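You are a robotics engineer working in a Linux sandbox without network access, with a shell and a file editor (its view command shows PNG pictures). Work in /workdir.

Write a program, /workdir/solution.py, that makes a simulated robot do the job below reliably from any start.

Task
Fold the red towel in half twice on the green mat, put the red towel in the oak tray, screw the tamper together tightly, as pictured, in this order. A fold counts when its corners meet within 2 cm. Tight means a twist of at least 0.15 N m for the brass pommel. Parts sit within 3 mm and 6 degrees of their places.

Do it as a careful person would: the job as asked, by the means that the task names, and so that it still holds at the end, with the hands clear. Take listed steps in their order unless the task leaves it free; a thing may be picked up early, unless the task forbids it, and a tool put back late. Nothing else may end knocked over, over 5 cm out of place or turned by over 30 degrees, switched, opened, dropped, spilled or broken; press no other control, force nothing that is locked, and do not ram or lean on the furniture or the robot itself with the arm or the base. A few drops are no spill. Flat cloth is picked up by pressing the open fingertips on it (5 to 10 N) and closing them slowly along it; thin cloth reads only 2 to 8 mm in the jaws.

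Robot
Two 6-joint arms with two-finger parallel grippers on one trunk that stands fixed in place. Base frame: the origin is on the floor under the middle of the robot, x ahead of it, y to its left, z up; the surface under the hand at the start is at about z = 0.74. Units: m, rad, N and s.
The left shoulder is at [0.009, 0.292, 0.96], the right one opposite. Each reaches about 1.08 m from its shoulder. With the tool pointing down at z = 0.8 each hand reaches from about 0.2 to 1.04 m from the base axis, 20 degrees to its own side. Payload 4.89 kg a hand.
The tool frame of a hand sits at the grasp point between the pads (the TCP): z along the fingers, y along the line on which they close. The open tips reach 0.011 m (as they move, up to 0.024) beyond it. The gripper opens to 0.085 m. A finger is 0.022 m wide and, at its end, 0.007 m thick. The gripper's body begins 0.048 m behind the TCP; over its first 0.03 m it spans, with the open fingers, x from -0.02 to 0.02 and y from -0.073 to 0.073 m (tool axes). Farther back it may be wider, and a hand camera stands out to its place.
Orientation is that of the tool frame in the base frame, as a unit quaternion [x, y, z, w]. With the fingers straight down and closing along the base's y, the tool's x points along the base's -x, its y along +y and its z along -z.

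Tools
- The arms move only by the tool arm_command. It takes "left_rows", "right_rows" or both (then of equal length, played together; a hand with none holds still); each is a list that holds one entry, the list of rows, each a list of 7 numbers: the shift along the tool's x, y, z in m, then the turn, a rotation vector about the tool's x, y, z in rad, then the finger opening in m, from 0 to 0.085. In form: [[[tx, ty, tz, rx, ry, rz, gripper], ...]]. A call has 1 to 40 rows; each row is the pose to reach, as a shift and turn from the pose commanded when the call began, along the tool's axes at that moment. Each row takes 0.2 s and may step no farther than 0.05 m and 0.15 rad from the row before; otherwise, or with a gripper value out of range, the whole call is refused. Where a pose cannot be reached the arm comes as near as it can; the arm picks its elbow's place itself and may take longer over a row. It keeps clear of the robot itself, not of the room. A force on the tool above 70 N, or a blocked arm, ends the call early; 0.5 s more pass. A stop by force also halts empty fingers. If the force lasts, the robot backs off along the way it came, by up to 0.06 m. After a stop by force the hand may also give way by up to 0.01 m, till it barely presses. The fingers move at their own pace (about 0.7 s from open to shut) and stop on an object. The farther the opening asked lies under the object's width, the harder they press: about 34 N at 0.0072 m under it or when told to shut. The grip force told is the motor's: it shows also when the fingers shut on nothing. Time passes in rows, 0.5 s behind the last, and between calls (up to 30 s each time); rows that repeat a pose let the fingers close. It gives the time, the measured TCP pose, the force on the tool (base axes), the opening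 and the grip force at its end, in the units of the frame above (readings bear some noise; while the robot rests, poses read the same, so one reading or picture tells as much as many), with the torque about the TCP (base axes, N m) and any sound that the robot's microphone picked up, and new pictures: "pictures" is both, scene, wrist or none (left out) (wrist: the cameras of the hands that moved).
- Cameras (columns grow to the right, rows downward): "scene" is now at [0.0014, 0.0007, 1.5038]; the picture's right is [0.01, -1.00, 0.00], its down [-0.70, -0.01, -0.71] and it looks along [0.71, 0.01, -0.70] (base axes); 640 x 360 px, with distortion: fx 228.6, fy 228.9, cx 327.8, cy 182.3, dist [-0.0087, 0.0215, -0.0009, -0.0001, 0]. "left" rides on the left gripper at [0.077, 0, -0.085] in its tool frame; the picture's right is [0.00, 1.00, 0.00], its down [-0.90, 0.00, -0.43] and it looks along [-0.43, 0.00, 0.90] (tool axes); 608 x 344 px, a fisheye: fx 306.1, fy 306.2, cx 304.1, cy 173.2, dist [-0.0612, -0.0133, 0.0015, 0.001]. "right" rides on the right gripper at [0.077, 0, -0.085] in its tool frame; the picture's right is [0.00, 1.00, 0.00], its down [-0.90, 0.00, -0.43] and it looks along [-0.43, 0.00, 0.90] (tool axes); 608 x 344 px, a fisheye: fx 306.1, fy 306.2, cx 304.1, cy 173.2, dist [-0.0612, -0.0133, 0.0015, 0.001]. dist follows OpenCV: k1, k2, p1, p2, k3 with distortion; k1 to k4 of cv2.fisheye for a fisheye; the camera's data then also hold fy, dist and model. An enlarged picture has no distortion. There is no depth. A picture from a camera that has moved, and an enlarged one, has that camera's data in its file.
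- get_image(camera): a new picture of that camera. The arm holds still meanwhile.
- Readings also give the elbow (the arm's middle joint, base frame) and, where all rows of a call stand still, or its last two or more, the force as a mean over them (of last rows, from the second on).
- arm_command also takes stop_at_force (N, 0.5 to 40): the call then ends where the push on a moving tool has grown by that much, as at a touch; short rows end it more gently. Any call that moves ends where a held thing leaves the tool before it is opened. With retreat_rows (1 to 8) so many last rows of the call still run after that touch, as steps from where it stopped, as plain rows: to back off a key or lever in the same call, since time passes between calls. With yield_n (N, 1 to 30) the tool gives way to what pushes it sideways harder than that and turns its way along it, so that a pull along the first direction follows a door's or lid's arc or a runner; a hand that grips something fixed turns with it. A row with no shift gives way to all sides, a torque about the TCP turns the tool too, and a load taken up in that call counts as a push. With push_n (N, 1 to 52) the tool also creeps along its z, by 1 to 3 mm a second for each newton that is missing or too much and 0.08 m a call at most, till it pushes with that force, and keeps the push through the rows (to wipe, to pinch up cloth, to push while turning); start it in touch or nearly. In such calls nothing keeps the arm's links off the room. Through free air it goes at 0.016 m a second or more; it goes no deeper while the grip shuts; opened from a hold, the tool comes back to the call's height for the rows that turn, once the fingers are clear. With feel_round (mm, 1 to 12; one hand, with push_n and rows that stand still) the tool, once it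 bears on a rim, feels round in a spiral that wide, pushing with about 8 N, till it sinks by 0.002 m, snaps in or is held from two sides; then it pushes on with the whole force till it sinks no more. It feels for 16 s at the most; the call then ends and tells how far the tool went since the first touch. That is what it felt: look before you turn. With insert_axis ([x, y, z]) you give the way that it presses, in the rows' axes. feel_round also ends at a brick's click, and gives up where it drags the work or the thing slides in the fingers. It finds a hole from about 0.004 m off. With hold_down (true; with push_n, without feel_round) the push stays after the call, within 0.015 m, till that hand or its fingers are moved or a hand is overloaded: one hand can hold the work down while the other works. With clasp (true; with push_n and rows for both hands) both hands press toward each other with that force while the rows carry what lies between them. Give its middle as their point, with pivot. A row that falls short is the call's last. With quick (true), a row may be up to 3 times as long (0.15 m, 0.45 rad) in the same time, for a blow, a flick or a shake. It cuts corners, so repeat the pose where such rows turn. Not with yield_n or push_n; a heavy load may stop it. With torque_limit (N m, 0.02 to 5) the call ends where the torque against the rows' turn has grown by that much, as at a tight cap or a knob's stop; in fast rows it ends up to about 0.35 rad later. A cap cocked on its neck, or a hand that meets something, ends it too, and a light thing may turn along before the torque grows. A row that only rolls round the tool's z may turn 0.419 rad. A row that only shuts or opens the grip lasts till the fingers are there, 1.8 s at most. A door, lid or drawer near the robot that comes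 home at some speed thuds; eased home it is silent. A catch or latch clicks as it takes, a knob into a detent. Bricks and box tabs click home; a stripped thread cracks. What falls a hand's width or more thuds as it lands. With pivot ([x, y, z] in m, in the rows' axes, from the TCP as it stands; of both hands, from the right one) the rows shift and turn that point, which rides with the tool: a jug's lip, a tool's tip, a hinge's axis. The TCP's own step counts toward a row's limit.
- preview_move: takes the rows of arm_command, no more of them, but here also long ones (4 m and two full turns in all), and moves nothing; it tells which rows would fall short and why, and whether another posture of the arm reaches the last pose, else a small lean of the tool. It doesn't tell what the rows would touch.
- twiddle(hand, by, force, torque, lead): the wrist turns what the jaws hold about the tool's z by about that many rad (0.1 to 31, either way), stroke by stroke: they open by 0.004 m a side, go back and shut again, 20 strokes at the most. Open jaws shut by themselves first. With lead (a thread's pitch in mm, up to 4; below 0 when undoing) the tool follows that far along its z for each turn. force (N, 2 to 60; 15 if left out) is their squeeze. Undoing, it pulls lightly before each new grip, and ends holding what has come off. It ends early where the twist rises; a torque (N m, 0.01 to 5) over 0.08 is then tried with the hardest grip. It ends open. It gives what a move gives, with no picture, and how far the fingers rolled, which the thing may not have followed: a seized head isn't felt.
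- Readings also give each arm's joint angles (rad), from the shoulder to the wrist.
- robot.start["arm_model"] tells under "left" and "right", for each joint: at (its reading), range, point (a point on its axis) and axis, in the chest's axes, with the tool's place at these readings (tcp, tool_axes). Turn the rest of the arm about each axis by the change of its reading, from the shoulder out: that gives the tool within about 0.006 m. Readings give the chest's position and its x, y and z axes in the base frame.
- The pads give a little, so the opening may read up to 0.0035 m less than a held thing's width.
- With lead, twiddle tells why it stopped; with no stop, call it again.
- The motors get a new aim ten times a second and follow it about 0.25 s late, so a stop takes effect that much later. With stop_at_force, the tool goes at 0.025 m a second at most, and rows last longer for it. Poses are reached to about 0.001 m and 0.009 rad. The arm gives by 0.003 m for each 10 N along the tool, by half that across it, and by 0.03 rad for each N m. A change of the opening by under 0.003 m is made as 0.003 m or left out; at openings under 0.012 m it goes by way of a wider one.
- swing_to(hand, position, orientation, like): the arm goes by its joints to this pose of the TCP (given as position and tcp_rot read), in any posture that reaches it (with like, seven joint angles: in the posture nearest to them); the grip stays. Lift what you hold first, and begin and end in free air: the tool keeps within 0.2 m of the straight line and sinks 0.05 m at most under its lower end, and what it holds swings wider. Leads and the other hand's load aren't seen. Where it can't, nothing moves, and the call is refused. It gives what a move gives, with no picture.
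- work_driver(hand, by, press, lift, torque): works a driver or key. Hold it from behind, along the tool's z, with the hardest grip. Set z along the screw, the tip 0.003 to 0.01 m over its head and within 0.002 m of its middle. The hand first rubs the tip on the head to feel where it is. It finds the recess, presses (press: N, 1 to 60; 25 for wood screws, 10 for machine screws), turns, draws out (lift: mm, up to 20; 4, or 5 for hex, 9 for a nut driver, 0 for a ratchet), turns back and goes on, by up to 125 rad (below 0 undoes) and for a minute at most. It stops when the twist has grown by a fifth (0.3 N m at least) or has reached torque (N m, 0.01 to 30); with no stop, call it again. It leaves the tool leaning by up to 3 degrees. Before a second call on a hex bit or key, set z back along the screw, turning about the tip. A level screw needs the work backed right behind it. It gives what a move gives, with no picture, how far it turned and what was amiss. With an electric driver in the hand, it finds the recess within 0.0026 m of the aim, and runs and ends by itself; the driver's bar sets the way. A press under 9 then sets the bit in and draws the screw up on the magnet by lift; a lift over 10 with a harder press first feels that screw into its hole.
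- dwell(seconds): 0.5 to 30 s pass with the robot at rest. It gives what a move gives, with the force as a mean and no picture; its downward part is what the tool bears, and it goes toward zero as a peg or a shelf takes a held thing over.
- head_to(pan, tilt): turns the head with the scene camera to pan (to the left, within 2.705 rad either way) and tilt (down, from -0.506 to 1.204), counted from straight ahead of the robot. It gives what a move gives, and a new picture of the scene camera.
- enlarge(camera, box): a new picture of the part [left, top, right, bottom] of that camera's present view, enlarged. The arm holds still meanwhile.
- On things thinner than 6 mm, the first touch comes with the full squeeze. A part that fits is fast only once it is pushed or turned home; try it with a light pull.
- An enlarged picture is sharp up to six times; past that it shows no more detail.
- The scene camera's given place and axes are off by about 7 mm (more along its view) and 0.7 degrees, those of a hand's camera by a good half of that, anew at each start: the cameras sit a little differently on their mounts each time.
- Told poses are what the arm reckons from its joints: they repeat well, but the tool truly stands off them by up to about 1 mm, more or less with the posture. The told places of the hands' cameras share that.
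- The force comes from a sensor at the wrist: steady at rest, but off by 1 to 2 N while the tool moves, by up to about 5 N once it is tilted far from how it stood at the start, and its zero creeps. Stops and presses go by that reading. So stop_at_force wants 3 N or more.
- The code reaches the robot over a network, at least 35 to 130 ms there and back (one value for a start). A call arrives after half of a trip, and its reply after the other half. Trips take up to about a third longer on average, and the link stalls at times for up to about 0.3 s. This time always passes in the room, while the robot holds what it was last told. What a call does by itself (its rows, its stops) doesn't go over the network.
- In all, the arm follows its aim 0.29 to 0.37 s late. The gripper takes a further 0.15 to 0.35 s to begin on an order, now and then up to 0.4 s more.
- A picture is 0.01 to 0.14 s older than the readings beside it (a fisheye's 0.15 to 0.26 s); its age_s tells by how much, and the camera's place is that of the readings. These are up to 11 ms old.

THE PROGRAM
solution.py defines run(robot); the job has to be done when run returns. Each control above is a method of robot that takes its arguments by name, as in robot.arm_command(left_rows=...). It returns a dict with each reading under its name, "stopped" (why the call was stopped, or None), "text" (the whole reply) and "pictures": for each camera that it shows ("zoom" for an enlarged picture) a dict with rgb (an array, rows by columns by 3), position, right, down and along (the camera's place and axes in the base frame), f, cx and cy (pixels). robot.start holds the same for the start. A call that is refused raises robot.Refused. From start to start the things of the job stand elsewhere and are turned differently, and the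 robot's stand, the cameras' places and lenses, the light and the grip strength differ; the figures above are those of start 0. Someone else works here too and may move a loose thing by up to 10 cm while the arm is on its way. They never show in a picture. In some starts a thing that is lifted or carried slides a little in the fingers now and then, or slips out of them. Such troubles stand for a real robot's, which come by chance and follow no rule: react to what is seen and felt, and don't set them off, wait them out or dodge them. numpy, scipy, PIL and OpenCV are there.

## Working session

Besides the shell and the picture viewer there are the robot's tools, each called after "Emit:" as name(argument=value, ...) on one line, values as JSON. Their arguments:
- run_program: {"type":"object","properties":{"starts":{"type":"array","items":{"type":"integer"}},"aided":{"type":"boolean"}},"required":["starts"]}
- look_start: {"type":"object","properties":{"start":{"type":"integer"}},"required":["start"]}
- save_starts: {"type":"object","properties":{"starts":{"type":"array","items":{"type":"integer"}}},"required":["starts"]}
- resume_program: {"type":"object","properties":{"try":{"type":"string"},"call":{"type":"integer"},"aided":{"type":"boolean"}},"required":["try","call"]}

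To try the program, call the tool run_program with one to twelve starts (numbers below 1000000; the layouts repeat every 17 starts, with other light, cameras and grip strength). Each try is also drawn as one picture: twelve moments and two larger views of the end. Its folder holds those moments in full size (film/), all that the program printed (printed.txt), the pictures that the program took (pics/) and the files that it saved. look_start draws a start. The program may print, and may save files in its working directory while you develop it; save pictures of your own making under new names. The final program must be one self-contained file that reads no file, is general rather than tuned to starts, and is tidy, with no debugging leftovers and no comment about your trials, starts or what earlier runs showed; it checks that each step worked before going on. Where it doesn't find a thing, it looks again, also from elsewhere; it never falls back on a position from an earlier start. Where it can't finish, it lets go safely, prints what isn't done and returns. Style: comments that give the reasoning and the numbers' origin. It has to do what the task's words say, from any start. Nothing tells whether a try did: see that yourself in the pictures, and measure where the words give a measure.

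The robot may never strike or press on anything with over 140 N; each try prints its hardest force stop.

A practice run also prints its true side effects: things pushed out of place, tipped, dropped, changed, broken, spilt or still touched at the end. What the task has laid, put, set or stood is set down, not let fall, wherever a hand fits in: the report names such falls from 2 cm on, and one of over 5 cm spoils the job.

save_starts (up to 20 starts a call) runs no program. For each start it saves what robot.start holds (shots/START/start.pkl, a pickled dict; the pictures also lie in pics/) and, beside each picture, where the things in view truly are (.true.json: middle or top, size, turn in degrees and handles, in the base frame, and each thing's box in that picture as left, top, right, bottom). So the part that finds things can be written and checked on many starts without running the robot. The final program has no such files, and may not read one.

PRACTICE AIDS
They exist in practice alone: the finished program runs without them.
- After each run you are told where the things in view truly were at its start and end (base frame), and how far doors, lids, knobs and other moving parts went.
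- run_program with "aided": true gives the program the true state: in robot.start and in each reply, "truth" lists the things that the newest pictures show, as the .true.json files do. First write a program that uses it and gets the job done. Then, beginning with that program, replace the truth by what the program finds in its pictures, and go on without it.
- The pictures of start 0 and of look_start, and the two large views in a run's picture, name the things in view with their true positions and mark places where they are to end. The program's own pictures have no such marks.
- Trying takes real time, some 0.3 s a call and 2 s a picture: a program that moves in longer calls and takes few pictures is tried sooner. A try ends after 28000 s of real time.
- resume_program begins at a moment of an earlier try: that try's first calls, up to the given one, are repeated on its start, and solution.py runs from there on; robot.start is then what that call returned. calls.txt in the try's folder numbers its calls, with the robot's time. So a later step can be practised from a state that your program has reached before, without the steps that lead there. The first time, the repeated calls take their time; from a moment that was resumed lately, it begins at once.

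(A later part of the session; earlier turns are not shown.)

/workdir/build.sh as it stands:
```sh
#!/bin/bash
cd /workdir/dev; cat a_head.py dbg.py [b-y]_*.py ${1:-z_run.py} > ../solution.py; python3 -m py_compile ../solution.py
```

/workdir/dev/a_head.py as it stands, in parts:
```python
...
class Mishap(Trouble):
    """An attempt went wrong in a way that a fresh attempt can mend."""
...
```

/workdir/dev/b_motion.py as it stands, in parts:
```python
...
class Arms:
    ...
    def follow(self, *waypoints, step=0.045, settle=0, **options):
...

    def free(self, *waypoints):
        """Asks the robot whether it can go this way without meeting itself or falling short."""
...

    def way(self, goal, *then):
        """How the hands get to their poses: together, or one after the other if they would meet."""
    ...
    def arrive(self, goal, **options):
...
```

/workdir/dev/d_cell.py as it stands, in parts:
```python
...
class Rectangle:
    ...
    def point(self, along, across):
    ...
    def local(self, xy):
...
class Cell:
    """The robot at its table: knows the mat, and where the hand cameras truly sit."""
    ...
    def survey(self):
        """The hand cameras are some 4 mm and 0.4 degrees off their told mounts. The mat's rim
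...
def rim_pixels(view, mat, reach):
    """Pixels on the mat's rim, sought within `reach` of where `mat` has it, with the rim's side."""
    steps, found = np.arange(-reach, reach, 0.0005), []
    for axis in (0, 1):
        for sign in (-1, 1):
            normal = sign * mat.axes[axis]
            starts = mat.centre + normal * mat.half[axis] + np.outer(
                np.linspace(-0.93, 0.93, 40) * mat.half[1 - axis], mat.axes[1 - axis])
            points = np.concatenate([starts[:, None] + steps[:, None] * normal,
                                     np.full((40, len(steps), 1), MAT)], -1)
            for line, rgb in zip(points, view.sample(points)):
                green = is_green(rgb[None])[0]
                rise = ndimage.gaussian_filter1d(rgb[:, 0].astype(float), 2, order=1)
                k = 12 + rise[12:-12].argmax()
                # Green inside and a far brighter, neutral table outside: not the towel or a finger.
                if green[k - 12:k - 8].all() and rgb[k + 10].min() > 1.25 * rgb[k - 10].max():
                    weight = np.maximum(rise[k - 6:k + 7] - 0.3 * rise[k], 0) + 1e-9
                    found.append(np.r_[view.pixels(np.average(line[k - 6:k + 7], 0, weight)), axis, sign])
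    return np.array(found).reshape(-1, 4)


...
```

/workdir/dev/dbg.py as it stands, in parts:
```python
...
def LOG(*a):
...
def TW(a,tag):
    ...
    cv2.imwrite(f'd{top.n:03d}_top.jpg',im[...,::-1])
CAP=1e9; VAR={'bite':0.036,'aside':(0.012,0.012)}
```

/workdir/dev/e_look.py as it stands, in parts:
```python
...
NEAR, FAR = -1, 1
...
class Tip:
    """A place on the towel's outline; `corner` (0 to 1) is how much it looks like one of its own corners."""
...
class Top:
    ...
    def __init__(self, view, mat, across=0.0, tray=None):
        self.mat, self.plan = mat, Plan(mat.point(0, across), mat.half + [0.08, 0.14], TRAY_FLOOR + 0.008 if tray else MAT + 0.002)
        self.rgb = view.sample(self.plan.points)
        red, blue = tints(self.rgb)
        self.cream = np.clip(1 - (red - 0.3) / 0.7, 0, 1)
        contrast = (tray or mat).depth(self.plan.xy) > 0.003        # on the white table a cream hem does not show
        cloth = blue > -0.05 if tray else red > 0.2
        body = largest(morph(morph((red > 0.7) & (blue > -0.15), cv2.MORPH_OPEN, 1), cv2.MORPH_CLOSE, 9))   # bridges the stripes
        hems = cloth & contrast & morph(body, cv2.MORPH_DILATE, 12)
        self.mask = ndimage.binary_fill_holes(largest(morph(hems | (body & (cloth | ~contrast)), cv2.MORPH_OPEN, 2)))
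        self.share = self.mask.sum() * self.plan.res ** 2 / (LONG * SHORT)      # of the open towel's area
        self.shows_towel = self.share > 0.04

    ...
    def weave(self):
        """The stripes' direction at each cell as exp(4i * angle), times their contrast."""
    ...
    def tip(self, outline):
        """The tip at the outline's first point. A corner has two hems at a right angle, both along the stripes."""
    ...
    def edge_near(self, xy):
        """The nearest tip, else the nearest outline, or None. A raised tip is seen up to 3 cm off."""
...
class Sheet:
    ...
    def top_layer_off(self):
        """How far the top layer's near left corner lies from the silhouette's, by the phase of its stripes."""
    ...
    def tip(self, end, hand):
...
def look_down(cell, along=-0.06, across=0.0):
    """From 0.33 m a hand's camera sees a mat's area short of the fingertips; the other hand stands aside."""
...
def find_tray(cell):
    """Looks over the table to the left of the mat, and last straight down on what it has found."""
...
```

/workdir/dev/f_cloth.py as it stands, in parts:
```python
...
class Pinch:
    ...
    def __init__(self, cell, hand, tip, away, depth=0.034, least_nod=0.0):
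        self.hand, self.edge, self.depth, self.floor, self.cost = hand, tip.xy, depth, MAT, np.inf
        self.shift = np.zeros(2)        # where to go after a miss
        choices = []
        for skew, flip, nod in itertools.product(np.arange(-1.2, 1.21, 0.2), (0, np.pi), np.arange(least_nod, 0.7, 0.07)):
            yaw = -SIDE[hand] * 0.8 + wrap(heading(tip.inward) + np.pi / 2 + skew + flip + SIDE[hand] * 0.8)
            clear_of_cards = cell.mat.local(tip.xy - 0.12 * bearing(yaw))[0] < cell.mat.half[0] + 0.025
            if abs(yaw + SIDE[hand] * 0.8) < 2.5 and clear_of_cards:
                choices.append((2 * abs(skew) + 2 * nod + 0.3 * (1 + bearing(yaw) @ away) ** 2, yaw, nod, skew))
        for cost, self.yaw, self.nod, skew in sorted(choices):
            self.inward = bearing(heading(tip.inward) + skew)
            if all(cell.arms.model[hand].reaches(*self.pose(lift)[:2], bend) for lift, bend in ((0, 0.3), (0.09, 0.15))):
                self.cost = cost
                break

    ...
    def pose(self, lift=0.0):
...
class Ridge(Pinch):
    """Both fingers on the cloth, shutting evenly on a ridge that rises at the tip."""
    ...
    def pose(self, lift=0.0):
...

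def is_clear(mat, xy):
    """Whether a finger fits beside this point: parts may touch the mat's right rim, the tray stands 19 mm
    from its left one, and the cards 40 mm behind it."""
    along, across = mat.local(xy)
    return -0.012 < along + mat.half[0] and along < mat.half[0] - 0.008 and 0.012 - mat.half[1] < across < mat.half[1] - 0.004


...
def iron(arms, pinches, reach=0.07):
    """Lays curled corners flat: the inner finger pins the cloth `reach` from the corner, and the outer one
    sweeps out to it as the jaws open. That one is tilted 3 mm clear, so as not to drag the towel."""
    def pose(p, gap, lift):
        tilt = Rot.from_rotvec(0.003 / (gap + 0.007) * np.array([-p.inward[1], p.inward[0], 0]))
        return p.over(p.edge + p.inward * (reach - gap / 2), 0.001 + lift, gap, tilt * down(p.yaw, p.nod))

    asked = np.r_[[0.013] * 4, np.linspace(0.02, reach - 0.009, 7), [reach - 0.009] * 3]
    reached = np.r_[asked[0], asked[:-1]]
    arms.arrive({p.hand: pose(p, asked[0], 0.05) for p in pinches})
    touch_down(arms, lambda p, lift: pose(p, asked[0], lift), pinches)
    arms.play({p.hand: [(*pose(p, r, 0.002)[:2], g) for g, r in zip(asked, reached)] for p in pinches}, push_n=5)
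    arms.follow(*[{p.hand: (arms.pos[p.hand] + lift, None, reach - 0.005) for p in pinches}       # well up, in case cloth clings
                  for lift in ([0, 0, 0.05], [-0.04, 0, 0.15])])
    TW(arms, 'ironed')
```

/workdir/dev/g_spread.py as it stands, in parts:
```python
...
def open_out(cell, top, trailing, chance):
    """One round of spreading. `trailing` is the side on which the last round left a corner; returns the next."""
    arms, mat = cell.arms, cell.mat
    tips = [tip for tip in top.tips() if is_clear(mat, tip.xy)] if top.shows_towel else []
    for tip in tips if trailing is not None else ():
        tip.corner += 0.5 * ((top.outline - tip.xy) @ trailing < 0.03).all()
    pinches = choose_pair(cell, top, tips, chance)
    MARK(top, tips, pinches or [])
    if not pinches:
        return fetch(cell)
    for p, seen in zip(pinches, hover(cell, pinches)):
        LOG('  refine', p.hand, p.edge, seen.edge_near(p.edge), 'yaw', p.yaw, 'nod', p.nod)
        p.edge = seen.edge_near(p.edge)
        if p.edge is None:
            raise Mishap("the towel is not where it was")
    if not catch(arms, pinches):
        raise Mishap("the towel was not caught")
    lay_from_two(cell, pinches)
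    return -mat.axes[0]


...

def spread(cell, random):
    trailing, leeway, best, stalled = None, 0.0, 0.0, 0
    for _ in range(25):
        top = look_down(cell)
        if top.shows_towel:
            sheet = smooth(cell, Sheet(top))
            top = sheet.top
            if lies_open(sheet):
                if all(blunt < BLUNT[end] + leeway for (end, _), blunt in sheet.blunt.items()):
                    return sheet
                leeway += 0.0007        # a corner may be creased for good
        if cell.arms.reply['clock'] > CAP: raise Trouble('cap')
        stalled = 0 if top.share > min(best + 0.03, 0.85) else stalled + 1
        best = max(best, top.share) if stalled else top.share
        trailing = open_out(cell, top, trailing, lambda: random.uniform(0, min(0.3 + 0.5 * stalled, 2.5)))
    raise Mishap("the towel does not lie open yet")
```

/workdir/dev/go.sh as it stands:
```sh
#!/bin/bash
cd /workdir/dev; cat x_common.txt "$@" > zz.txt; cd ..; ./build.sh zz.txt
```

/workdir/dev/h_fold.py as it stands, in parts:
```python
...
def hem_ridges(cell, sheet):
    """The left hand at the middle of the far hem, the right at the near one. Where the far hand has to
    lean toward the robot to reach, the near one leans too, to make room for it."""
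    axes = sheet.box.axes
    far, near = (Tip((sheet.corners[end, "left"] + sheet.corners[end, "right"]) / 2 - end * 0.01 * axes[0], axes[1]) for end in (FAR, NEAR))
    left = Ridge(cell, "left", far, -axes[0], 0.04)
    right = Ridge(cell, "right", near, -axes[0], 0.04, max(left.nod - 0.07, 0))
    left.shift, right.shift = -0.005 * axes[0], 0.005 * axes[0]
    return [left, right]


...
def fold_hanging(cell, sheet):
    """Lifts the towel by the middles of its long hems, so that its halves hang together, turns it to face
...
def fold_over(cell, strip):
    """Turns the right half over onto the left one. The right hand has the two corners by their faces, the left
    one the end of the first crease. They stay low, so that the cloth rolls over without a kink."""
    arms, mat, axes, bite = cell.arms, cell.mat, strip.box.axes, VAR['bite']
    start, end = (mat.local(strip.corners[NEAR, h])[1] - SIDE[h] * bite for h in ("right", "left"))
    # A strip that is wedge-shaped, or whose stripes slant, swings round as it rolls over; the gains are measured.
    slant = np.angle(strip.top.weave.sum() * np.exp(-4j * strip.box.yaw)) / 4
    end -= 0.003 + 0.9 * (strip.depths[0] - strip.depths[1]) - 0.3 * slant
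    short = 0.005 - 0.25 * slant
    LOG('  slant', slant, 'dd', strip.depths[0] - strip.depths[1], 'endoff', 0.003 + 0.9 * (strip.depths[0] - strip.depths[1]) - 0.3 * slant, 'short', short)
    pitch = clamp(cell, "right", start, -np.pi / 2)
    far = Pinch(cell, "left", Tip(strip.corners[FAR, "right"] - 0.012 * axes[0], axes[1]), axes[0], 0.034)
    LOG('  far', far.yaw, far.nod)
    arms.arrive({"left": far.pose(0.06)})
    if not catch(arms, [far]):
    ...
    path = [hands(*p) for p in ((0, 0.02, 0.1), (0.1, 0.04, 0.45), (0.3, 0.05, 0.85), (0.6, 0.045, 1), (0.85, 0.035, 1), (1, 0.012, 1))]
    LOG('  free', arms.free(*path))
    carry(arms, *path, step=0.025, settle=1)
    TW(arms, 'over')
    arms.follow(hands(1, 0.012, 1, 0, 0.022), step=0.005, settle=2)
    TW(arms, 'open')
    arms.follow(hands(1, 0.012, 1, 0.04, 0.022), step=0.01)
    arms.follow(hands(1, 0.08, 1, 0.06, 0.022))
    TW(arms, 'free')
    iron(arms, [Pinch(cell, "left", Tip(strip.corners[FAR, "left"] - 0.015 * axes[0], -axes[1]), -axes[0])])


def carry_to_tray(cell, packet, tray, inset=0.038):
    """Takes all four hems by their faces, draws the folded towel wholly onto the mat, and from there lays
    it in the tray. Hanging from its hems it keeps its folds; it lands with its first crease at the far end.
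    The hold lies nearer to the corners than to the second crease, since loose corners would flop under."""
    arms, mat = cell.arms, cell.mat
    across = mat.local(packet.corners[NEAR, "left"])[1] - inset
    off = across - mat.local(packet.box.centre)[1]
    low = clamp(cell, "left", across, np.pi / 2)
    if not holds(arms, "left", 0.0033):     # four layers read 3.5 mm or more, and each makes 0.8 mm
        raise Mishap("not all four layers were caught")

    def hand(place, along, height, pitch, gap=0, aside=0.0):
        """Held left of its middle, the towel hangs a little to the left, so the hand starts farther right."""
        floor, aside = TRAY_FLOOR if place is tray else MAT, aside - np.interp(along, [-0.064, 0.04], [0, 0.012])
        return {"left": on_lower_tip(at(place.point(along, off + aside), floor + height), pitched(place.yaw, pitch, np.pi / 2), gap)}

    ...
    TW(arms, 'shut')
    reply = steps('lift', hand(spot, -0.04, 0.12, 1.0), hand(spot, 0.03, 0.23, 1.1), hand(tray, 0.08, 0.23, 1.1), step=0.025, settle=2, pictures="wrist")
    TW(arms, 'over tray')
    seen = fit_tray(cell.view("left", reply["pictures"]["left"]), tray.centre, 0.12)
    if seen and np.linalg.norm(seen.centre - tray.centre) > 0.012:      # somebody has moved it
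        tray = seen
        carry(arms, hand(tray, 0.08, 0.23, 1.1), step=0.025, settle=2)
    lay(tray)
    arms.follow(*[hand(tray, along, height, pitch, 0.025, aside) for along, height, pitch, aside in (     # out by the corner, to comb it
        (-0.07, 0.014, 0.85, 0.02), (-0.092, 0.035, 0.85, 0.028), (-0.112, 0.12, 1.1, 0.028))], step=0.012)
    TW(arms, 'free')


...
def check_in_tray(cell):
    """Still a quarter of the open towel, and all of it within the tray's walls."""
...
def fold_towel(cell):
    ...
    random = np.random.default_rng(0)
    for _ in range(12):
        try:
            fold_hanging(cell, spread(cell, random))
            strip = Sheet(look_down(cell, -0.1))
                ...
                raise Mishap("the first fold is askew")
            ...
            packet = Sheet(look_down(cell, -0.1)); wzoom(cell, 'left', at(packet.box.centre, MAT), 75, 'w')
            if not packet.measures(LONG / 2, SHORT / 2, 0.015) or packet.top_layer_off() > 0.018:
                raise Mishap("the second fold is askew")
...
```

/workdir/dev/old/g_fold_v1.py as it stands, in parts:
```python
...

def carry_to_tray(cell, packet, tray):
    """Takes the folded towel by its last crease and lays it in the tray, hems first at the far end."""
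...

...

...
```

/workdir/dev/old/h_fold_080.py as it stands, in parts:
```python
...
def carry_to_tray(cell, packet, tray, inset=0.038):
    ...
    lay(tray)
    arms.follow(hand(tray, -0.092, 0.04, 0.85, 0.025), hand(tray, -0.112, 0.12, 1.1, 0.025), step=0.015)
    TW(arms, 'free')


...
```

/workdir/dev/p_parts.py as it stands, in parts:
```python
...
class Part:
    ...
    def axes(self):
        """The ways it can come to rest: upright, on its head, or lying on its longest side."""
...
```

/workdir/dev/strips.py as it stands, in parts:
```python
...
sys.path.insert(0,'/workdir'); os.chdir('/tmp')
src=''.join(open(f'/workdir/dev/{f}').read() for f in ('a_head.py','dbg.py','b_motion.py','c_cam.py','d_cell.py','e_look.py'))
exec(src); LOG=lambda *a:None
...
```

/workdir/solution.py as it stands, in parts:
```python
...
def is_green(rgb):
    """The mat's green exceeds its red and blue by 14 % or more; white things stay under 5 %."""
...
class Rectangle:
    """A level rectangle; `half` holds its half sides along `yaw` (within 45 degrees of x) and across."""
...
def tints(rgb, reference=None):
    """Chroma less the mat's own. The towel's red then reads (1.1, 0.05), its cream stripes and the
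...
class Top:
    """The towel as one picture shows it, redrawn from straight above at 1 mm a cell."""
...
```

```bash
cd /workdir; for d in runs/081_*; do grep -B1 -A7 "unflop" $d/log.txt | grep -E "sheet|unflop|ironed" | sed "s/^/${d: -3} /" | cut -c1-130; done | grep -v "^18[89]" | head -70; ls runs/081_start185/*.jpg | head -30 | xargs -n1 basename | tr '\n' ' '
```

```text
185   sheet 0.87 box [257, 333] 0.0 d [246, 259] w [310, 332] [610, 163] 5 [608, -146] 6 [855, 192] 11 [868, -139] 20
185   unflop side
185 [90s] ironed [[860,159,743],[840,-132,759],[613,-141,746],[623,115,743]] 0.87 [241,228,292,256,389,329] w 80.9 80.9 
185   sheet 0.594 box [255, 331] 0.01 d [237, 257] w [332, 334] [610, 163] 5 [608, -168] 26 [846, 191] 3 [865, -142] 139
185 [103s] ironed [[861,159,745],[825,-124,760],[602,-111,748],[622,118,743]] 0.84 [242,224,286,230,374,316] w 80.0 80.0 
185   sheet 0.723 box [253, 322] -0.04 d [247, 242] w [303, 314] [611, 184] 7 [609, -118] 3 [858, 189] 3 [852, -124] 56
185   sheet 0.881 box [256, 334] 0.06 d [253, 251] w [302, 332] [599, 133] 0 [613, -168] 3 [848, 182] 5 [864, -149] 15
185   unflop side
185 [244s] ironed [[845,192,746],[849,-99,760],[627,-135,743],[624,92,743]] 0.85 [243,226,291,227,393,296] w 80.0 80.0 
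185   sheet 0.859 box [255, 332] 0.11 d [225, 258] w [298, 331] [619, 159] 2 [627, -138] 3 [837, 218] 3 [884, -108] 23
185 [261s] ironed [[845,193,746],[849,-99,759],[628,-135,743],[624,92,743]] 0.85 [243,224,292,227,393,296] w 80.9 80.9 
185   sheet 0.842 box [254, 332] 0.11 d [225, 258] w [298, 331] [619, 160] 3 [627, -137] 3 [837, 218] 2 [885, -109] 23
185   sheet 0.884 box [220, 366] 0.01 d [206, 224] w [365, 363] [623, 204] 3 [611, -160] 11 [830, 202] 0 [836, -160] 2
185   unflop
185 [379s] ironed [[633,204,749],[634,-143,743],[869,-115,755],[823,215,747]] 0.91 [190,237,347,333,397,405] w 80.0 80.3 
185   sheet 0.769 box [247, 360] 0.05 d [200, 209] w [376, 359] [631, 211] 2 [633, -165] 19 [831, 219] 4 [841, -139] 75
185   sheet 0.895 box [225, 366] -0.0 d [215, 230] w [363, 361] [615, 195] 3 [601, -167] 13 [831, 196] 0 [831, -164] 1
185   unflop
185 [471s] ironed [[622,191,748],[618,-157,743],[855,-151,753],[855,188,746]] 0.99 [233,237,348,339,414,419] w 80.3 80.3 
185   sheet 1.002 box [252, 365] -0.0 d [244, 251] w [360, 354] [619, 196] 3 [613, -164] 8 [864, 197] 8 [864, -157] 4
185 [486s] ironed [[622,190,749],[618,-157,743],[857,-151,753],[858,190,745]] 1.0 [236,239,347,341,414,422] w 65.5 65.3 
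185   sheet 1.002 box [251, 367] -0.01 d [247, 251] w [359, 355] [618, 196] 2 [612, -163] 8 [866, 201] 8 [863, -154] 2
194   sheet 0.884 box [221, 362] -0.02 d [215, 213] w [352, 359] [617, 194] 3 [615, -157] 0 [833, 194] 1 [828, -164] 0
194   unflop
194 [123s] ironed [[620,189,744],[625,-161,743],[861,-136,743],[851,177,752]] 0.95 [231,237,350,313,405,407] w 80.5 80.8 
194   sheet 0.966 box [247, 357] 0.0 d [242, 229] w [356, 341] [616, 193] 5 [628, -162] 1 [859, 189] 9 [858, -152] 6
194 [139s] ironed [[621,188,744],[627,-162,743],[864,-139,743],[859,183,747]] 0.96 [238,238,350,322,407,416] w 65.5 65.5 
194   sheet 0.978 box [252, 357] 0.0 d [249, 238] w [355, 347] [619, 192] 3 [631, -162] 1 [868, 192] 9 [870, -155] 13
d001_top.jpg d002_sheet.jpg d003_top.jpg d004_sheet.jpg d005_top.jpg d006_top.jpg d007_top.jpg d008_sheet.jpg d009_top.jpg d010_sheet.jpg d011_top.jpg d012_sheet.jpg d013_top.jpg d014_sheet.jpg d015_top.jpg d016_top.jpg d017_top.jpg d018_sheet.jpg d019_top.jpg d020_sheet.jpg d021_top.jpg d022_sheet.jpg d023_top.jpg d024_top.jpg d025_sheet.jpg d026_top.jpg d027_top.jpg d028_sheet.jpg d029_top.jpg d030_top.jpg 
```

```bash
cd /workdir; cat > /tmp/t.py <<'E'
import sys,glob,cv2,numpy as np
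sys.path.insert(0,'/workdir')
import os; os.chdir('/tmp')
from solution import *
class V:
    def __init__(s,rgb): s.rgb=rgb
    def sample(s,p): return s.rgb
out=[]
for n in (6,7,27,33):
    f=f'/workdir/runs/081_start185/k{n:03d}'; rgb=cv2.imread(f+'.png')[...,::-1].copy(); m=eval(open(f+'.txt').read())['mat']
    t=Top(V(rgb),Rectangle(*m)); im=rgb.copy(); cv2.drawContours(im,cv2.findContours(t.mask.astype(np.uint8),0,1)[0],-1,(0,0,255),1)
    red,blue=tints(rgb); print(n,t.share,np.percentile(blue[red>0.8],[5,50,95]))
    out.append(np.vstack([im[60:400,120:600],np.dstack([np.clip(red*200,0,255)]*3).astype(np.uint8)[60:400,120:600]]))
cv2.imwrite('/tmp/m.jpg',cv2.resize(np.hstack(out),None,fx=0.75,fy=0.75)[...,::-1])
E
python3 /tmp/t.py
```

```text
6 0.5938828972884701 [0.00731277 0.03030276 0.05553007]
7 0.7232787851982899 [0.00347166 0.02643824 0.05133824]
27 0.7989997618480592 [0.01805544 0.04351807 0.07832336]
33 0.48247315120380135 [0.00111389 0.02434278 0.04723752]
```

View /tmp/m.jpg

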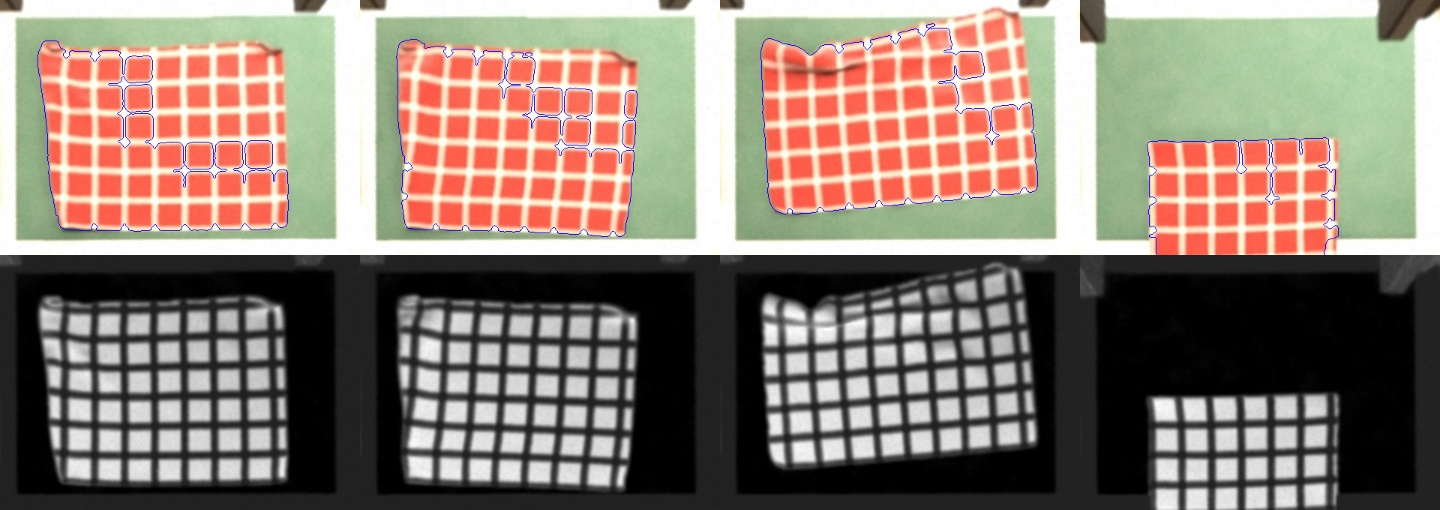

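```bash
cd /workdir; cat > /tmp/t2.py <<'E'
import sys,glob,cv2,numpy as np,re
sys.path.insert(0,'/workdir')
import os; os.chdir('/tmp')
from solution import *
R={}
for d in sorted(glob.glob('/workdir/runs/*_start*')):
    s=int(d.split('start')[-1])
    if s in R: continue
    r=[]
    for h in ('left','right'):
        fs=sorted(glob.glob(d+f'/pics/*_{h}.*g'))
        fs=[f for f in fs if not f.endswith('json')]
        if len(fs)<4: break
        rgb=cv2.imread(fs[3])[...,::-1]; g=is_green(rgb); r.append(int(np.median(rgb[g][:,1])) if g.any() else -1)
    if len(r)==2: R[s]=r
print(len(R)); print(sorted(R.items(),key=lambda kv:-max(kv[1]))[:10]); print(sorted(R.items(),key=lambda kv:min(kv[1]))[:6])
E
python3 /tmp/t2.py; cat dev/p_parts.py | sed -n 1,180p
```

```text
105
[(185, [175, 142]), (112, [161, 163]), (172, [128, 159]), (15, [154, 122]), (1, [135, 149]), (195, [142, 148]), (187, [132, 147]), (117, [146, 137]), (182, [145, 116]), (158, [134, 144])]
[(114, [81, 66]), (2, [96, 77]), (135, [95, 78]), (13, [79, 79]), (11, [94, 80]), (0, [81, 107])]


# ---------------------------------------------------------------------------- seeing the tamper's parts

class Part:
    """A turned part. Its sizes, given in mm, were measured in close pictures and with the jaws.
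    pieces: convex pieces from the foot up, each a list of (height, radius).
    bores: radius of the dark hole in its foot and in its top.
    hold: the height at which it is gripped.
    colour: a test on ln(R/G) and ln(B/G), less those of the white table."""

    def __init__(self, name, pieces, bores, hold, colour):
        self.name, self.colour, self.hold = name, colour, hold / 1000
        self.pieces, self.bores = [np.array(p) / 1000 for p in pieces], np.array(bores) / 1000
        self.profile = np.vstack(self.pieces)
        self.height, self.radius = self.profile.max(0)
        self.width = 2 * np.interp(self.hold, *self.profile.T)

    def coloured(self, rgb, white):
        return self.colour(*(tint - own for tint, own in zip(chroma(rgb), white)))

    def axes(self):
        """The ways it can come to rest: upright, on its head, or lying on its longest side."""
        if len(self.pieces) > 1 or self.height < self.radius:
            return [UP]
        rise = np.diff(self.profile, axis=0)
        rise = heading(rise[rise[:, 0].argmax()])
        return [UP, -UP] + [at(bearing(a) * np.cos(rise), np.sin(rise)) for a in np.arange(0, 6.28, np.pi / 12)]


DISC = Part("tamping disc", [[(0, 24.5), (14.5, 24.5)], [(15, 9), (24, 9)], [(24, 4), (74, 4)]], (0, 0), 33,
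            lambda red, blue: (abs(red) < 0.15) & (abs(blue - 0.02) < 0.22))
COLLAR = Part("blue collar", [[(0, 29), (9, 29), (10, 28)]], (10, 10), 5,
              lambda red, blue: (red < -0.14) & (blue > 0.04))
GRIP = Part("walnut grip", [[(0, 12.5), (23.5, 17), (34.5, 17), (36, 15)]], (4.5, 4.5), 29,
            lambda red, blue: (red > 0.05) & (red < 0.8) & (blue > -0.6) & (blue < 0.15))
POMMEL = Part("brass pommel", [[(0, 16.5), (1, 17), (14, 17), (16.5, 12), (18, 3)]], (4.5, 0), 7,
              lambda red, blue: (blue < -0.3) & (red > -0.22 * blue) & (red < 0.6))     # redder than yellow paint


class Sight:
    """A part at rest on the level `floor`; `point` is where its axis passes between the jaws."""

    def __init__(self, part, xy, floor, axis=UP, score=0.0):
        self.part, self.floor, self.axis, self.score = part, floor, axis, score
        self.raised = floor - MAT if floor > MAT else 0.0
        heights, radii = part.profile.T
        lowest = ((heights - part.hold) * axis[2] - radii * np.hypot(*axis[:2])).min()
        self.point, self.upright, self.lying = at(xy, floor - lowest), axis[2] > 0.9, abs(axis[2]) < 0.5

    def drawing(self, origin, z, res):
        """The part as a camera at `origin` sees it against the level z, centred on `point`:
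        1 and 2 for the sides and faces that it turns to the camera, 3 for its bore."""
        across = unit(np.cross(self.axis, [0.3, 1, 0]))
        turn = np.linspace(0, 2 * np.pi, 40)[:, None]
        circle = np.cos(turn) * across + np.sin(turn) * np.cross(self.axis, across)

        def cells(rings):
            points = np.vstack([self.point + (h - self.part.hold) * self.axis + r * circle for h, r in rings])
            flat = origin + (points - origin) * (z - origin[2]) / (points[:, 2:] - origin[2])
            return (self.point - flat)[:, 1::-1] / res

        size = int(np.abs(cells(self.part.profile)).max() + 0.009 / res)
        image = np.zeros((2 * size + 1,) * 2, np.uint8)

        def fill(rings, label):
            cv2.fillConvexPoly(image, cv2.convexHull(((cells(rings) + size) * 16).astype(np.int32)), label, shift=4)

        along = (origin - self.point) @ self.axis + self.part.hold
        end = -1 if along > self.part.hold else 0
        for piece in self.part.pieces:
            fill(piece, 1)
            if not 0 < along < self.part.height and (self.part.bores[end] or len(self.part.pieces) > 1):
                fill([piece[end]], 2)
                if self.part.bores[end]:
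                    fill([(piece[end, 0], self.part.bores[end])], 3)
        return image


def edge_field(channels, faint):
    """Each cell's edge as exp(2i * direction of its normal), fading where the slope is under `faint`.
    Shiny metal is now brighter, now darker than the table, so the sign is dropped."""
    smooth = cv2.GaussianBlur(channels.astype(np.float32), (0, 0), 0.8)
    slope = np.atleast_3d(cv2.Sobel(smooth, cv2.CV_32F, 1, 0) + 1j * cv2.Sobel(smooth, cv2.CV_32F, 0, 1)) / 8
    return (slope ** 2).mean(-1) / ((np.abs(slope) ** 2).mean(-1) + faint ** 2)


class Patch:
    """What one picture shows round a place, redrawn from above, to be compared with drawings of a part."""

    def __init__(self, view, white, part, centre, half, res, raised):
        self.view, self.part = view, part
        self.plan = Plan(centre, np.asarray(half), TABLE + raised + min(part.hold, 0.02), res)
        rgb = view.sample(self.plan.points)
        logs = np.log(rgb.astype(np.float32) + 12)
        self.light, self.colour = logs.mean(-1), part.coloured(rgb, white).astype(np.float32)
        self.glare = np.maximum(self.colour, DISC.coloured(rgb, white))
        self.edges = edge_field(logs, 15 * res)

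    def blobs(self):
        """High where a patch of the part's size has its colour, or its round outline, and the rest has not."""
        radius = self.part.radius / self.plan.res
        steps = np.arange(-int(1.7 * radius), int(1.7 * radius) + 1)
        offsets = steps + 1j * steps[:, None]
        rho = np.abs(offsets) / radius

        def mean(image, zone, wave=1):
            return cv2.filter2D(np.ascontiguousarray(image), -1, (zone * wave / zone.sum()).astype(np.float32))

        inside = mean(self.colour, rho < 0.9)
        rim, wave = np.abs(rho - 1) < 0.1, np.exp(2j * np.angle(offsets))
        outline = mean(self.edges.real, rim, wave.real) + mean(self.edges.imag, rim, wave.imag)
        if self.part is DISC:
            return inside * outline
        return np.maximum(inside - mean(self.colour, (rho > 1.35) & (rho < 1.7)), outline * (self.part is GRIP))

    def likeness(self, sight, margin):
        """From 0 to about 1, for the part shifted by up to `margin` cells either way: the share of its
        edges that show, times how well its colour fills it, times whether its bore is dark."""
        labels = sight.drawing(self.view.origin, self.plan.z, self.plan.res)
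        reach = len(labels) // 2 + margin

        def mean(image, weights, total=None):
            window = cv2.getRectSubPix(np.ascontiguousarray(image), (2 * reach + 1,) * 2, tuple(map(float, self.plan.to_cell(sight.point))))
            return cv2.matchTemplate(window, weights.astype(np.float32), cv2.TM_CCORR) / (total or weights.sum() + 1e-6)

        drawn = edge_field(np.array([0, 1, 2, 1])[labels], 0.3)
        score = np.maximum(sum(mean(f(self.edges), f(drawn), np.abs(drawn).sum()) for f in (np.real, np.imag)), 0)
        body, band = labels > 0, int(0.003 / self.plan.res)
        if self.part is DISC:
            return score * mean(self.colour, labels == 2)
        around = morph(body, cv2.MORPH_DILATE, 2 * band) & ~morph(body, cv2.MORPH_DILATE, band)
        filled = mean(self.colour, body & (labels < 3))
        if self.part is GRIP and not sight.lying:      # seen from above, its varnished face mirrors the lamp
            filled += mean(self.glare - self.colour, labels == 2, (body & (labels < 3)).sum())
        score *= np.clip(0.4 + filled - mean(self.colour, around), 0, 1)
        if self.part is POMMEL:                        # brass beyond its outline belongs to something bigger
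            score *= 1 - mean(self.colour, morph(body, cv2.MORPH_DILATE, band) & ~body)
        if self.part is not COLLAR and (labels == 3).sum() > 0.25 * np.pi * (0.0045 / self.plan.res) ** 2:
            score *= np.clip(0.5 + 1.2 * (mean(self.light, labels == 2) - mean(self.light, labels == 3)), 0.5, 1.15)
        return score


def fit(patches, sight, axes, reach):
    """The likeliest resting pose within `reach` of this one."""
    res, part, xy = patches[0].plan.res, sight.part, sight.point[:2]
    margin, best = int(reach / res), Sight(part, xy, sight.floor)
    for axis in axes:
        score = np.mean([patch.likeness(Sight(part, xy, sight.floor, axis), margin) for patch in patches], 0)
        if score.max() > best.score:
            peak = np.array(np.unravel_index(score.argmax(), score.shape))
            best = Sight(part, xy - (peak - margin) * res, sight.floor, axis, score.max())
    return best


def in_sight(view, points):
    """Whether points lie well inside the picture and clear of the open fingers in its lower third."""
    col, row = np.moveaxis(view.pixels(points) - view.centre, -1, 0)
    return (np.abs(col) < 265) & (-150 < row) & (row < np.where(np.abs(col) < 75, 135, 35))


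def sightings(cell, views, part, axes, raised=0.0):
    """Likely poses of the part on the mat and the table to its right. Each is judged in all the pictures
    that show it: a flat brass washer or a drawing on a card passes for a part from one side only."""
    mat, places, sights = cell.mat, [], []
    for view in views:
        wide = Patch(view, cell.white, part, mat.point(0.12, -0.12), [0.31, 0.42], 0.002, raised)
        blobs = wide.blobs() * (mat.local(wide.plan.xy)[..., 0] > cell.front) * in_sight(view, wide.plan.points)
        for _ in range(6):
            xy = wide.plan.xy.reshape(-1, 2)[blobs.argmax()]
            blobs[np.linalg.norm(wide.plan.xy - xy, axis=-1) < 0.03] = 0
            if all(np.linalg.norm(xy - known) > 0.01 for known in places):
                places.append(xy)
    for xy in places:
        sight = Sight(part, xy, raised + (MAT if mat.depth(xy) > 0 else TABLE))
        patches = [Patch(view, cell.white, part, xy, [0.13 if part is DISC else 0.08] * 2, 0.001, raised)
                   for view in views if in_sight(view, at(xy, sight.floor + 0.01))]
        if patches:
            sights.append(fit(patches, sight, axes, 0.016))
    return sights
```

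```bash
cd /workdir/dev; python3 - <<'E'
p='e_look.py'; s=open(p).read()
s=s.replace("""        cloth = blue > -0.05 if tray else red > 0.2
""","""        cloth = blue > -0.05 if tray else (red > 0.2) | (self.rgb[..., 0] > 235)      # bright light bleaches the cream
""")
open(p,'w').write(s)
p='d_cell.py'; s=open(p).read()
s=s.replace("rgb[k + 10].min() > 1.25 * rgb[k - 10].max():","rgb[k + 10].min() > min(1.25 * rgb[k - 10].max(), 245):")
open(p,'w').write(s)
p='g_spread.py'; s=open(p).read()
s=s.replace("""        p.edge = seen.edge_near(p.edge)
        if p.edge is None:
            raise Mishap("the towel is not where it was")
""","""        edge = seen.edge_near(p.edge)
        if edge is None:
            raise Mishap("the towel is not where it was")
        p.edge = edge if is_clear(mat, edge, 0.008) else p.edge
""")
s=s.replace("""def spread(cell, random):
    trailing, leeway, best, stalled = None, 0.0, 0.0, 0
    for _ in range(25):
        top = look_down(cell)
        if top.shows_towel:
""","""def spread(cell, random, setbacks):
    \"\"\"After a setback the towel is laid anew even if it lies open, and by other holds, lest the same happen again.\"\"\"
    trailing, leeway, best, stalled = None, 0.0, 0.0, 0
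    for _ in range(25):
        top = look_down(cell)
        if top.shows_towel and not setbacks:
""")
s=s.replace("""        trailing = open_out(cell, top, trailing, lambda: random.uniform(0, min(0.3 + 0.5 * stalled, 2.5)))
""","""        trailing = open_out(cell, top, trailing, lambda: random.uniform(0, min(0.3 + 0.5 * (stalled + setbacks), 2.5)))
        setbacks = 0
""")
open(p,'w').write(s)
p='f_cloth.py'; s=open(p).read()
s=s.replace("""def is_clear(mat, xy):""","""def is_clear(mat, xy, leeway=0.0):""")
s=s.replace("""    along, across = mat.local(xy)
    return -0.012 < along + mat.half[0] and along < mat.half[0] - 0.008 and 0.012 - mat.half[1] < across < mat.half[1] - 0.004
""","""    local = mat.local(xy)
    return (local > [-0.012, 0.012] - mat.half - leeway).all() and (local < mat.half - [0.008, 0.004] + leeway).all()
""")
s=s.replace("""    arms.arrive({p.hand: pose(p, asked[0], 0.05) for p in pinches})
    touch_down""","""    try:
        arms.arrive({p.hand: pose(p, asked[0], 0.05) for p in pinches})
    except Mishap:      # out of reach: the next look tells whether it mattered
        return
    touch_down""")
open(p,'w').write(s)
p='h_fold.py'; s=open(p).read()
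s=s.replace("""    right = Ridge(cell, "right", near, -axes[0], 0.04, max(left.nod - 0.07, 0))
""","""    for nod in max(left.nod - 0.07, 0) + np.arange(0, 0.25, 0.07):
        right = Ridge(cell, "right", near, -axes[0], 0.04, nod)
        if cell.arms.way(*[{p.hand: p.pose(lift) for p in (left, right)} for lift in (0.09, 0)]):
            break
""")
s=s.replace("""    for _ in range(12):
        try:
            fold_hanging(cell, spread(cell, random))""","""    for setbacks in range(12):
        try:
            fold_hanging(cell, spread(cell, random, setbacks))""")
s=s.replace("slant = np.angle(strip.top.weave.sum() * np.exp(-4j * strip.box.yaw)) / 4","slant = np.clip(np.angle(strip.top.weave.sum() * np.exp(-4j * strip.box.yaw)) / 4, -0.006, 0.016)")
s=s.replace("or packet.top_layer_off() > 0.018:","or max(packet.top_layer_off(), packet.blunt[NEAR, \"left\"]) > 0.018:")
open(p,'w').write(s)
E
cat > exp20.txt <<'E'
def run(robot):
    cell=Cell(robot); cell.survey(); arms,mat=cell.arms,cell.mat
    look_down(cell)
    for dx in (-0.03,-0.01,0.02):
      for dy in (-0.035,0,0.035):
        out=[]
        for yaw in (-0.2,-0.06,0.06,0.2):
            box=Rectangle(mat.point(dx,dy),[0.123,0.178],yaw); axes=box.axes
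            far,near=(Tip(box.point(e*0.113,0),axes[1]) for e in (FAR,NEAR))
            left=Ridge(cell,'left',far,-axes[0],0.04); r=''
            for nod in max(left.nod-0.07,0)+np.arange(0,0.25,0.07):
                right=Ridge(cell,'right',near,-axes[0],0.04,nod)
                goal=[{p.hand:p.pose(l) for p in (left,right)} for l in (0.09,0)]
                r+='+' if np.isfinite(left.cost+right.cost) and arms.free(*goal) else '-'
            out.append(f'{left.nod:.2f}/{left.yaw:.2f} {r}')
        LOG('GRID',dx,dy,*out)
E
./go.sh exp20.txt; cd ..; python3 /tmp/t.py
```

```text
6 0.8800508057474001 [0.00731277 0.03030276 0.05553007]
7 0.859070753807596 [0.00347166 0.02643824 0.05133824]
27 0.9282822440717178 [0.01805544 0.04351807 0.07832336]
33 0.4977942594041665 [0.00111389 0.02434278 0.04723752]
```

Emit:
run_program(starts=[193], aided=true)

```text
start 193: the program crashed; ended at 28 s after 104 calls; force stops 0; side effects: none; picture: runs/082_start193/film.png
truly, at the start (base frame, m): red towel middle [0.882, 0.06, 0.76], its own corners [[0.809, 0.048, 0.745], [0.879, -0.044, 0.746], [0.907, -0.039, 0.745], [0.905, 0.193, 0.743]], 25% lying open; green mat top [0.845, 0.005, 0.742], turned -90.0 degrees; towel tray top [0.863, 0.351, 0.746], turned -93.0 degrees; tamping disc middle [1.043, -0.284, 0.777], turned -63.0 degrees; blue levelling collar middle [0.881, -0.296, 0.745], turned -7.0 degrees; walnut tamper grip middle [0.73, -0.26, 0.758], turned 67.0 degrees; brass pommel middle [0.763, -0.333, 0.749], turned 57.0 degrees; new seal middle [0.775, -0.403, 0.745], turned -90.0 degrees; brass crown disc middle [0.755, -0.481, 0.745], turned -90.0 degrees; cracked seal middle [0.86, -0.403, 0.745], turned -90.0 degrees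; knurled nut middle [0.755, -0.553, 0.748], turned -90.0 degrees; yellow tray middle [0.82, -0.66, 0.751], turned -90.0 degrees
truly, at the end (base frame, m): red towel middle [0.882, 0.06, 0.76], its own corners [[0.809, 0.048, 0.745], [0.879, -0.044, 0.746], [0.907, -0.039, 0.745], [0.905, 0.193, 0.743]], 25% lying open; green mat top [0.845, 0.005, 0.742], turned -90.0 degrees; towel tray top [0.863, 0.351, 0.746], turned -93.0 degrees; tamping disc middle [1.043, -0.284, 0.777], turned -63.0 degrees; blue levelling collar middle [0.881, -0.296, 0.745], turned -7.0 degrees; walnut tamper grip middle [0.73, -0.26, 0.758], turned 67.0 degrees; brass pommel middle [0.763, -0.333, 0.749], turned 57.0 degrees; new seal middle [0.775, -0.403, 0.745], turned -90.0 degrees; cracked seal middle [0.86, -0.403, 0.745], turned -90.0 degrees; brass crown disc middle [0.755, -0.481, 0.745], turned -90.0 degrees; knurled nut middle [0.755, -0.553, 0.748], turned -90.0 degrees; yellow tray middle [0.82, -0.66, 0.751], turned -90.0 degrees; leaflet middle [1.14, 0.083, 0.873], turned -89.0 degrees; leaflet middle [1.109, -0.57, 0.873], turned -90.0 degrees
Traceback (most recent call last):
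  File "solution.py", line 1936, in run
    goal=[{p.hand:p.pose(l) for p in (left,right)} for l in (0.09,0)]
                  ~~~~~~^^^
  File "solution.py", line 743, in pose
    return self.over(self.edge, lift, self.depth, down(self.yaw, self.nod))
                                                       ^^^^^^^^
AttributeError: 'Ridge' object has no attribute 'yaw'
```

```bash
cd /workdir; grep GRID runs/082_*/log.txt; grep -n -E "clamp|arm_command" runs/081_start187/calls.txt | sed -n '1,3p' | cut -c1-200; awk '$2>238 && $2<250' runs/081_start187/calls.txt | cut -c1-120
```

```text
GRID -0.03 -0.035 0.35/-0.20 -+++ 0.35/-0.06 ++++ 0.35/0.06 ++++ 0.35/0.20 ++++
GRID -0.03 0 0.28/-0.20 -+++ 0.28/-0.06 ++++ 0.28/0.06 ++++ 0.21/0.20 ++++
GRID -0.03 0.035 0.21/-0.20 -+++ 0.21/-0.06 ++++ 0.21/0.06 ++++ 0.14/0.20 ++++
GRID -0.01 -0.035 0.42/-0.20 --++ 0.42/-0.06 ++++ 0.42/0.06 ++++ 0.42/0.20 ++++
GRID -0.01 0 0.35/-0.20 -+++ 0.35/-0.06 ++++ 0.35/0.06 ++++ 0.35/0.20 ++++
GRID -0.01 0.035 0.28/-0.20 --++ 0.28/-0.06 ++++ 0.28/0.06 ++++ 0.28/0.20 ++++
1:1 5.4 s arm_command
2:2 8.8 s arm_command
3:3 12.2 s arm_command
114 238.7 s arm_command
115 240.5 s arm_command
116 240.6 s preview_move
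117 244.2 s arm_command
118 244.3 s get_image
119 244.5 s get_image
120 244.6 s enlarge
121 244.8 s preview_move
122 247.4 s arm_command
123 247.5 s get_image
124 248.2 s preview_move
```

```bash
cd /workdir/dev; python3 - <<'E'
p='f_cloth.py'; s=open(p).read()
s=s.replace("""        self.shift = np.zeros(2)        # where to go after a miss
""","""        self.inward, self.yaw, self.nod = tip.inward, 0.0, 0.0
        self.shift = np.zeros(2)        # where to go after a miss
""")
open(p,'w').write(s)
p='h_fold.py'; s=open(p).read()
old=s[s.index("    arms.follow(*[hand(tray, along, height, pitch, 0.025, aside)"):s.index("    TW(arms, 'free')\n\n\ndef put_down")]
s=s.replace(old,"    arms.follow(hand(tray, -0.092, 0.04, 0.85, 0.025), hand(tray, -0.112, 0.12, 1.1, 0.025), step=0.015)\n")
s=s.replace("np.interp(along, [-0.064, 0.04], [0, 0.012])","np.interp(along, [-0.064, 0.04], [0, VAR['aside']])")
s=s.replace("def carry_to_tray(cell, packet, tray, inset=0.038):","def carry_to_tray(cell, packet, tray):")
s=s.replace("[1] - inset\n","[1] - VAR['inset']\n")
open(p,'w').write(s)
p='dbg.py'; s=open(p).read()
s=s.replace("VAR={'bite':0.036,'aside':(0.012,0.012)}","VAR={'bite':0.036,'aside':0.012,'inset':0.038}")
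open(p,'w').write(s)
p='exp19.txt'; s=open(p).read()
s=s.replace("carry_to_tray(cell,packet,find_tray(cell),VAR['inset']); check_in_tray(cell)","carry_to_tray(cell,packet,find_tray(cell)); check_in_tray(cell)")
open(p,'w').write(s)
E
echo "{'081_start187':117}" > cases.txt; echo "[{'inset':0.022,'aside':0.02,'trace':2}]" > variants.txt; rm -rf claims/*; ./go.sh t_lib.txt exp19.txt
```

```text
(no output)
```

Emit:
resume_program(try="081_start187", call=117, aided=true)

```text
start 187: the program ran to its end; ended at 308 s after 69 calls; force stops 0; side effects: none; picture: runs/083_start187/film.png
truly, at the start (base frame, m): red towel middle [0.752, -0.069, 0.759], its own corners [[0.696, -0.089, 0.743], [0.788, -0.161, 0.748], [0.823, -0.126, 0.743], [0.709, 0.045, 0.743]], 23% lying open; towel tray top [0.775, 0.306, 0.746], turned -90.0 degrees; tamping disc middle [0.908, -0.333, 0.777], turned -94.0 degrees; blue levelling collar middle [0.813, -0.302, 0.745], turned 6.0 degrees; walnut tamper grip middle [0.654, -0.443, 0.758], turned -44.0 degrees; brass pommel middle [0.731, -0.312, 0.749], turned -172.0 degrees; new seal middle [0.725, -0.453, 0.745], turned -90.0 degrees; brass crown disc middle [0.705, -0.531, 0.745], turned -90.0 degrees; cracked seal middle [0.81, -0.453, 0.745], turned -90.0 degrees; knurled nut middle [0.705, -0.603, 0.748], turned -90.0 degrees
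truly, at the end (base frame, m): red towel middle [0.776, 0.316, 0.757], its own corners [[0.694, 0.363, 0.753], [0.695, 0.359, 0.754], [0.69, 0.363, 0.748], [0.692, 0.364, 0.75]], 20% lying open; green mat top [0.795, -0.045, 0.742], turned -90.0 degrees; towel tray top [0.775, 0.306, 0.746], turned -90.0 degrees; tamping disc middle [0.908, -0.333, 0.777], turned -94.0 degrees; blue levelling collar middle [0.813, -0.302, 0.745], turned 6.0 degrees; walnut tamper grip middle [0.654, -0.443, 0.758], turned -44.0 degrees; brass pommel middle [0.731, -0.312, 0.749], turned -172.0 degrees; new seal middle [0.725, -0.453, 0.745], turned -90.0 degrees; cracked seal middle [0.81, -0.453, 0.745], turned -90.0 degrees; oak tray middle [0.775, 0.306, 0.754], turned -90.0 degrees; brass crown disc middle [0.705, -0.531, 0.745], turned -90.0 degrees; knurled nut middle [0.705, -0.603, 0.748], turned -90.0 degrees; yellow tray middle [0.77, -0.71, 0.751], turned -90.0 degrees; leaflet middle [1.059, -0.62, 0.873], turned -90.0 degrees
```

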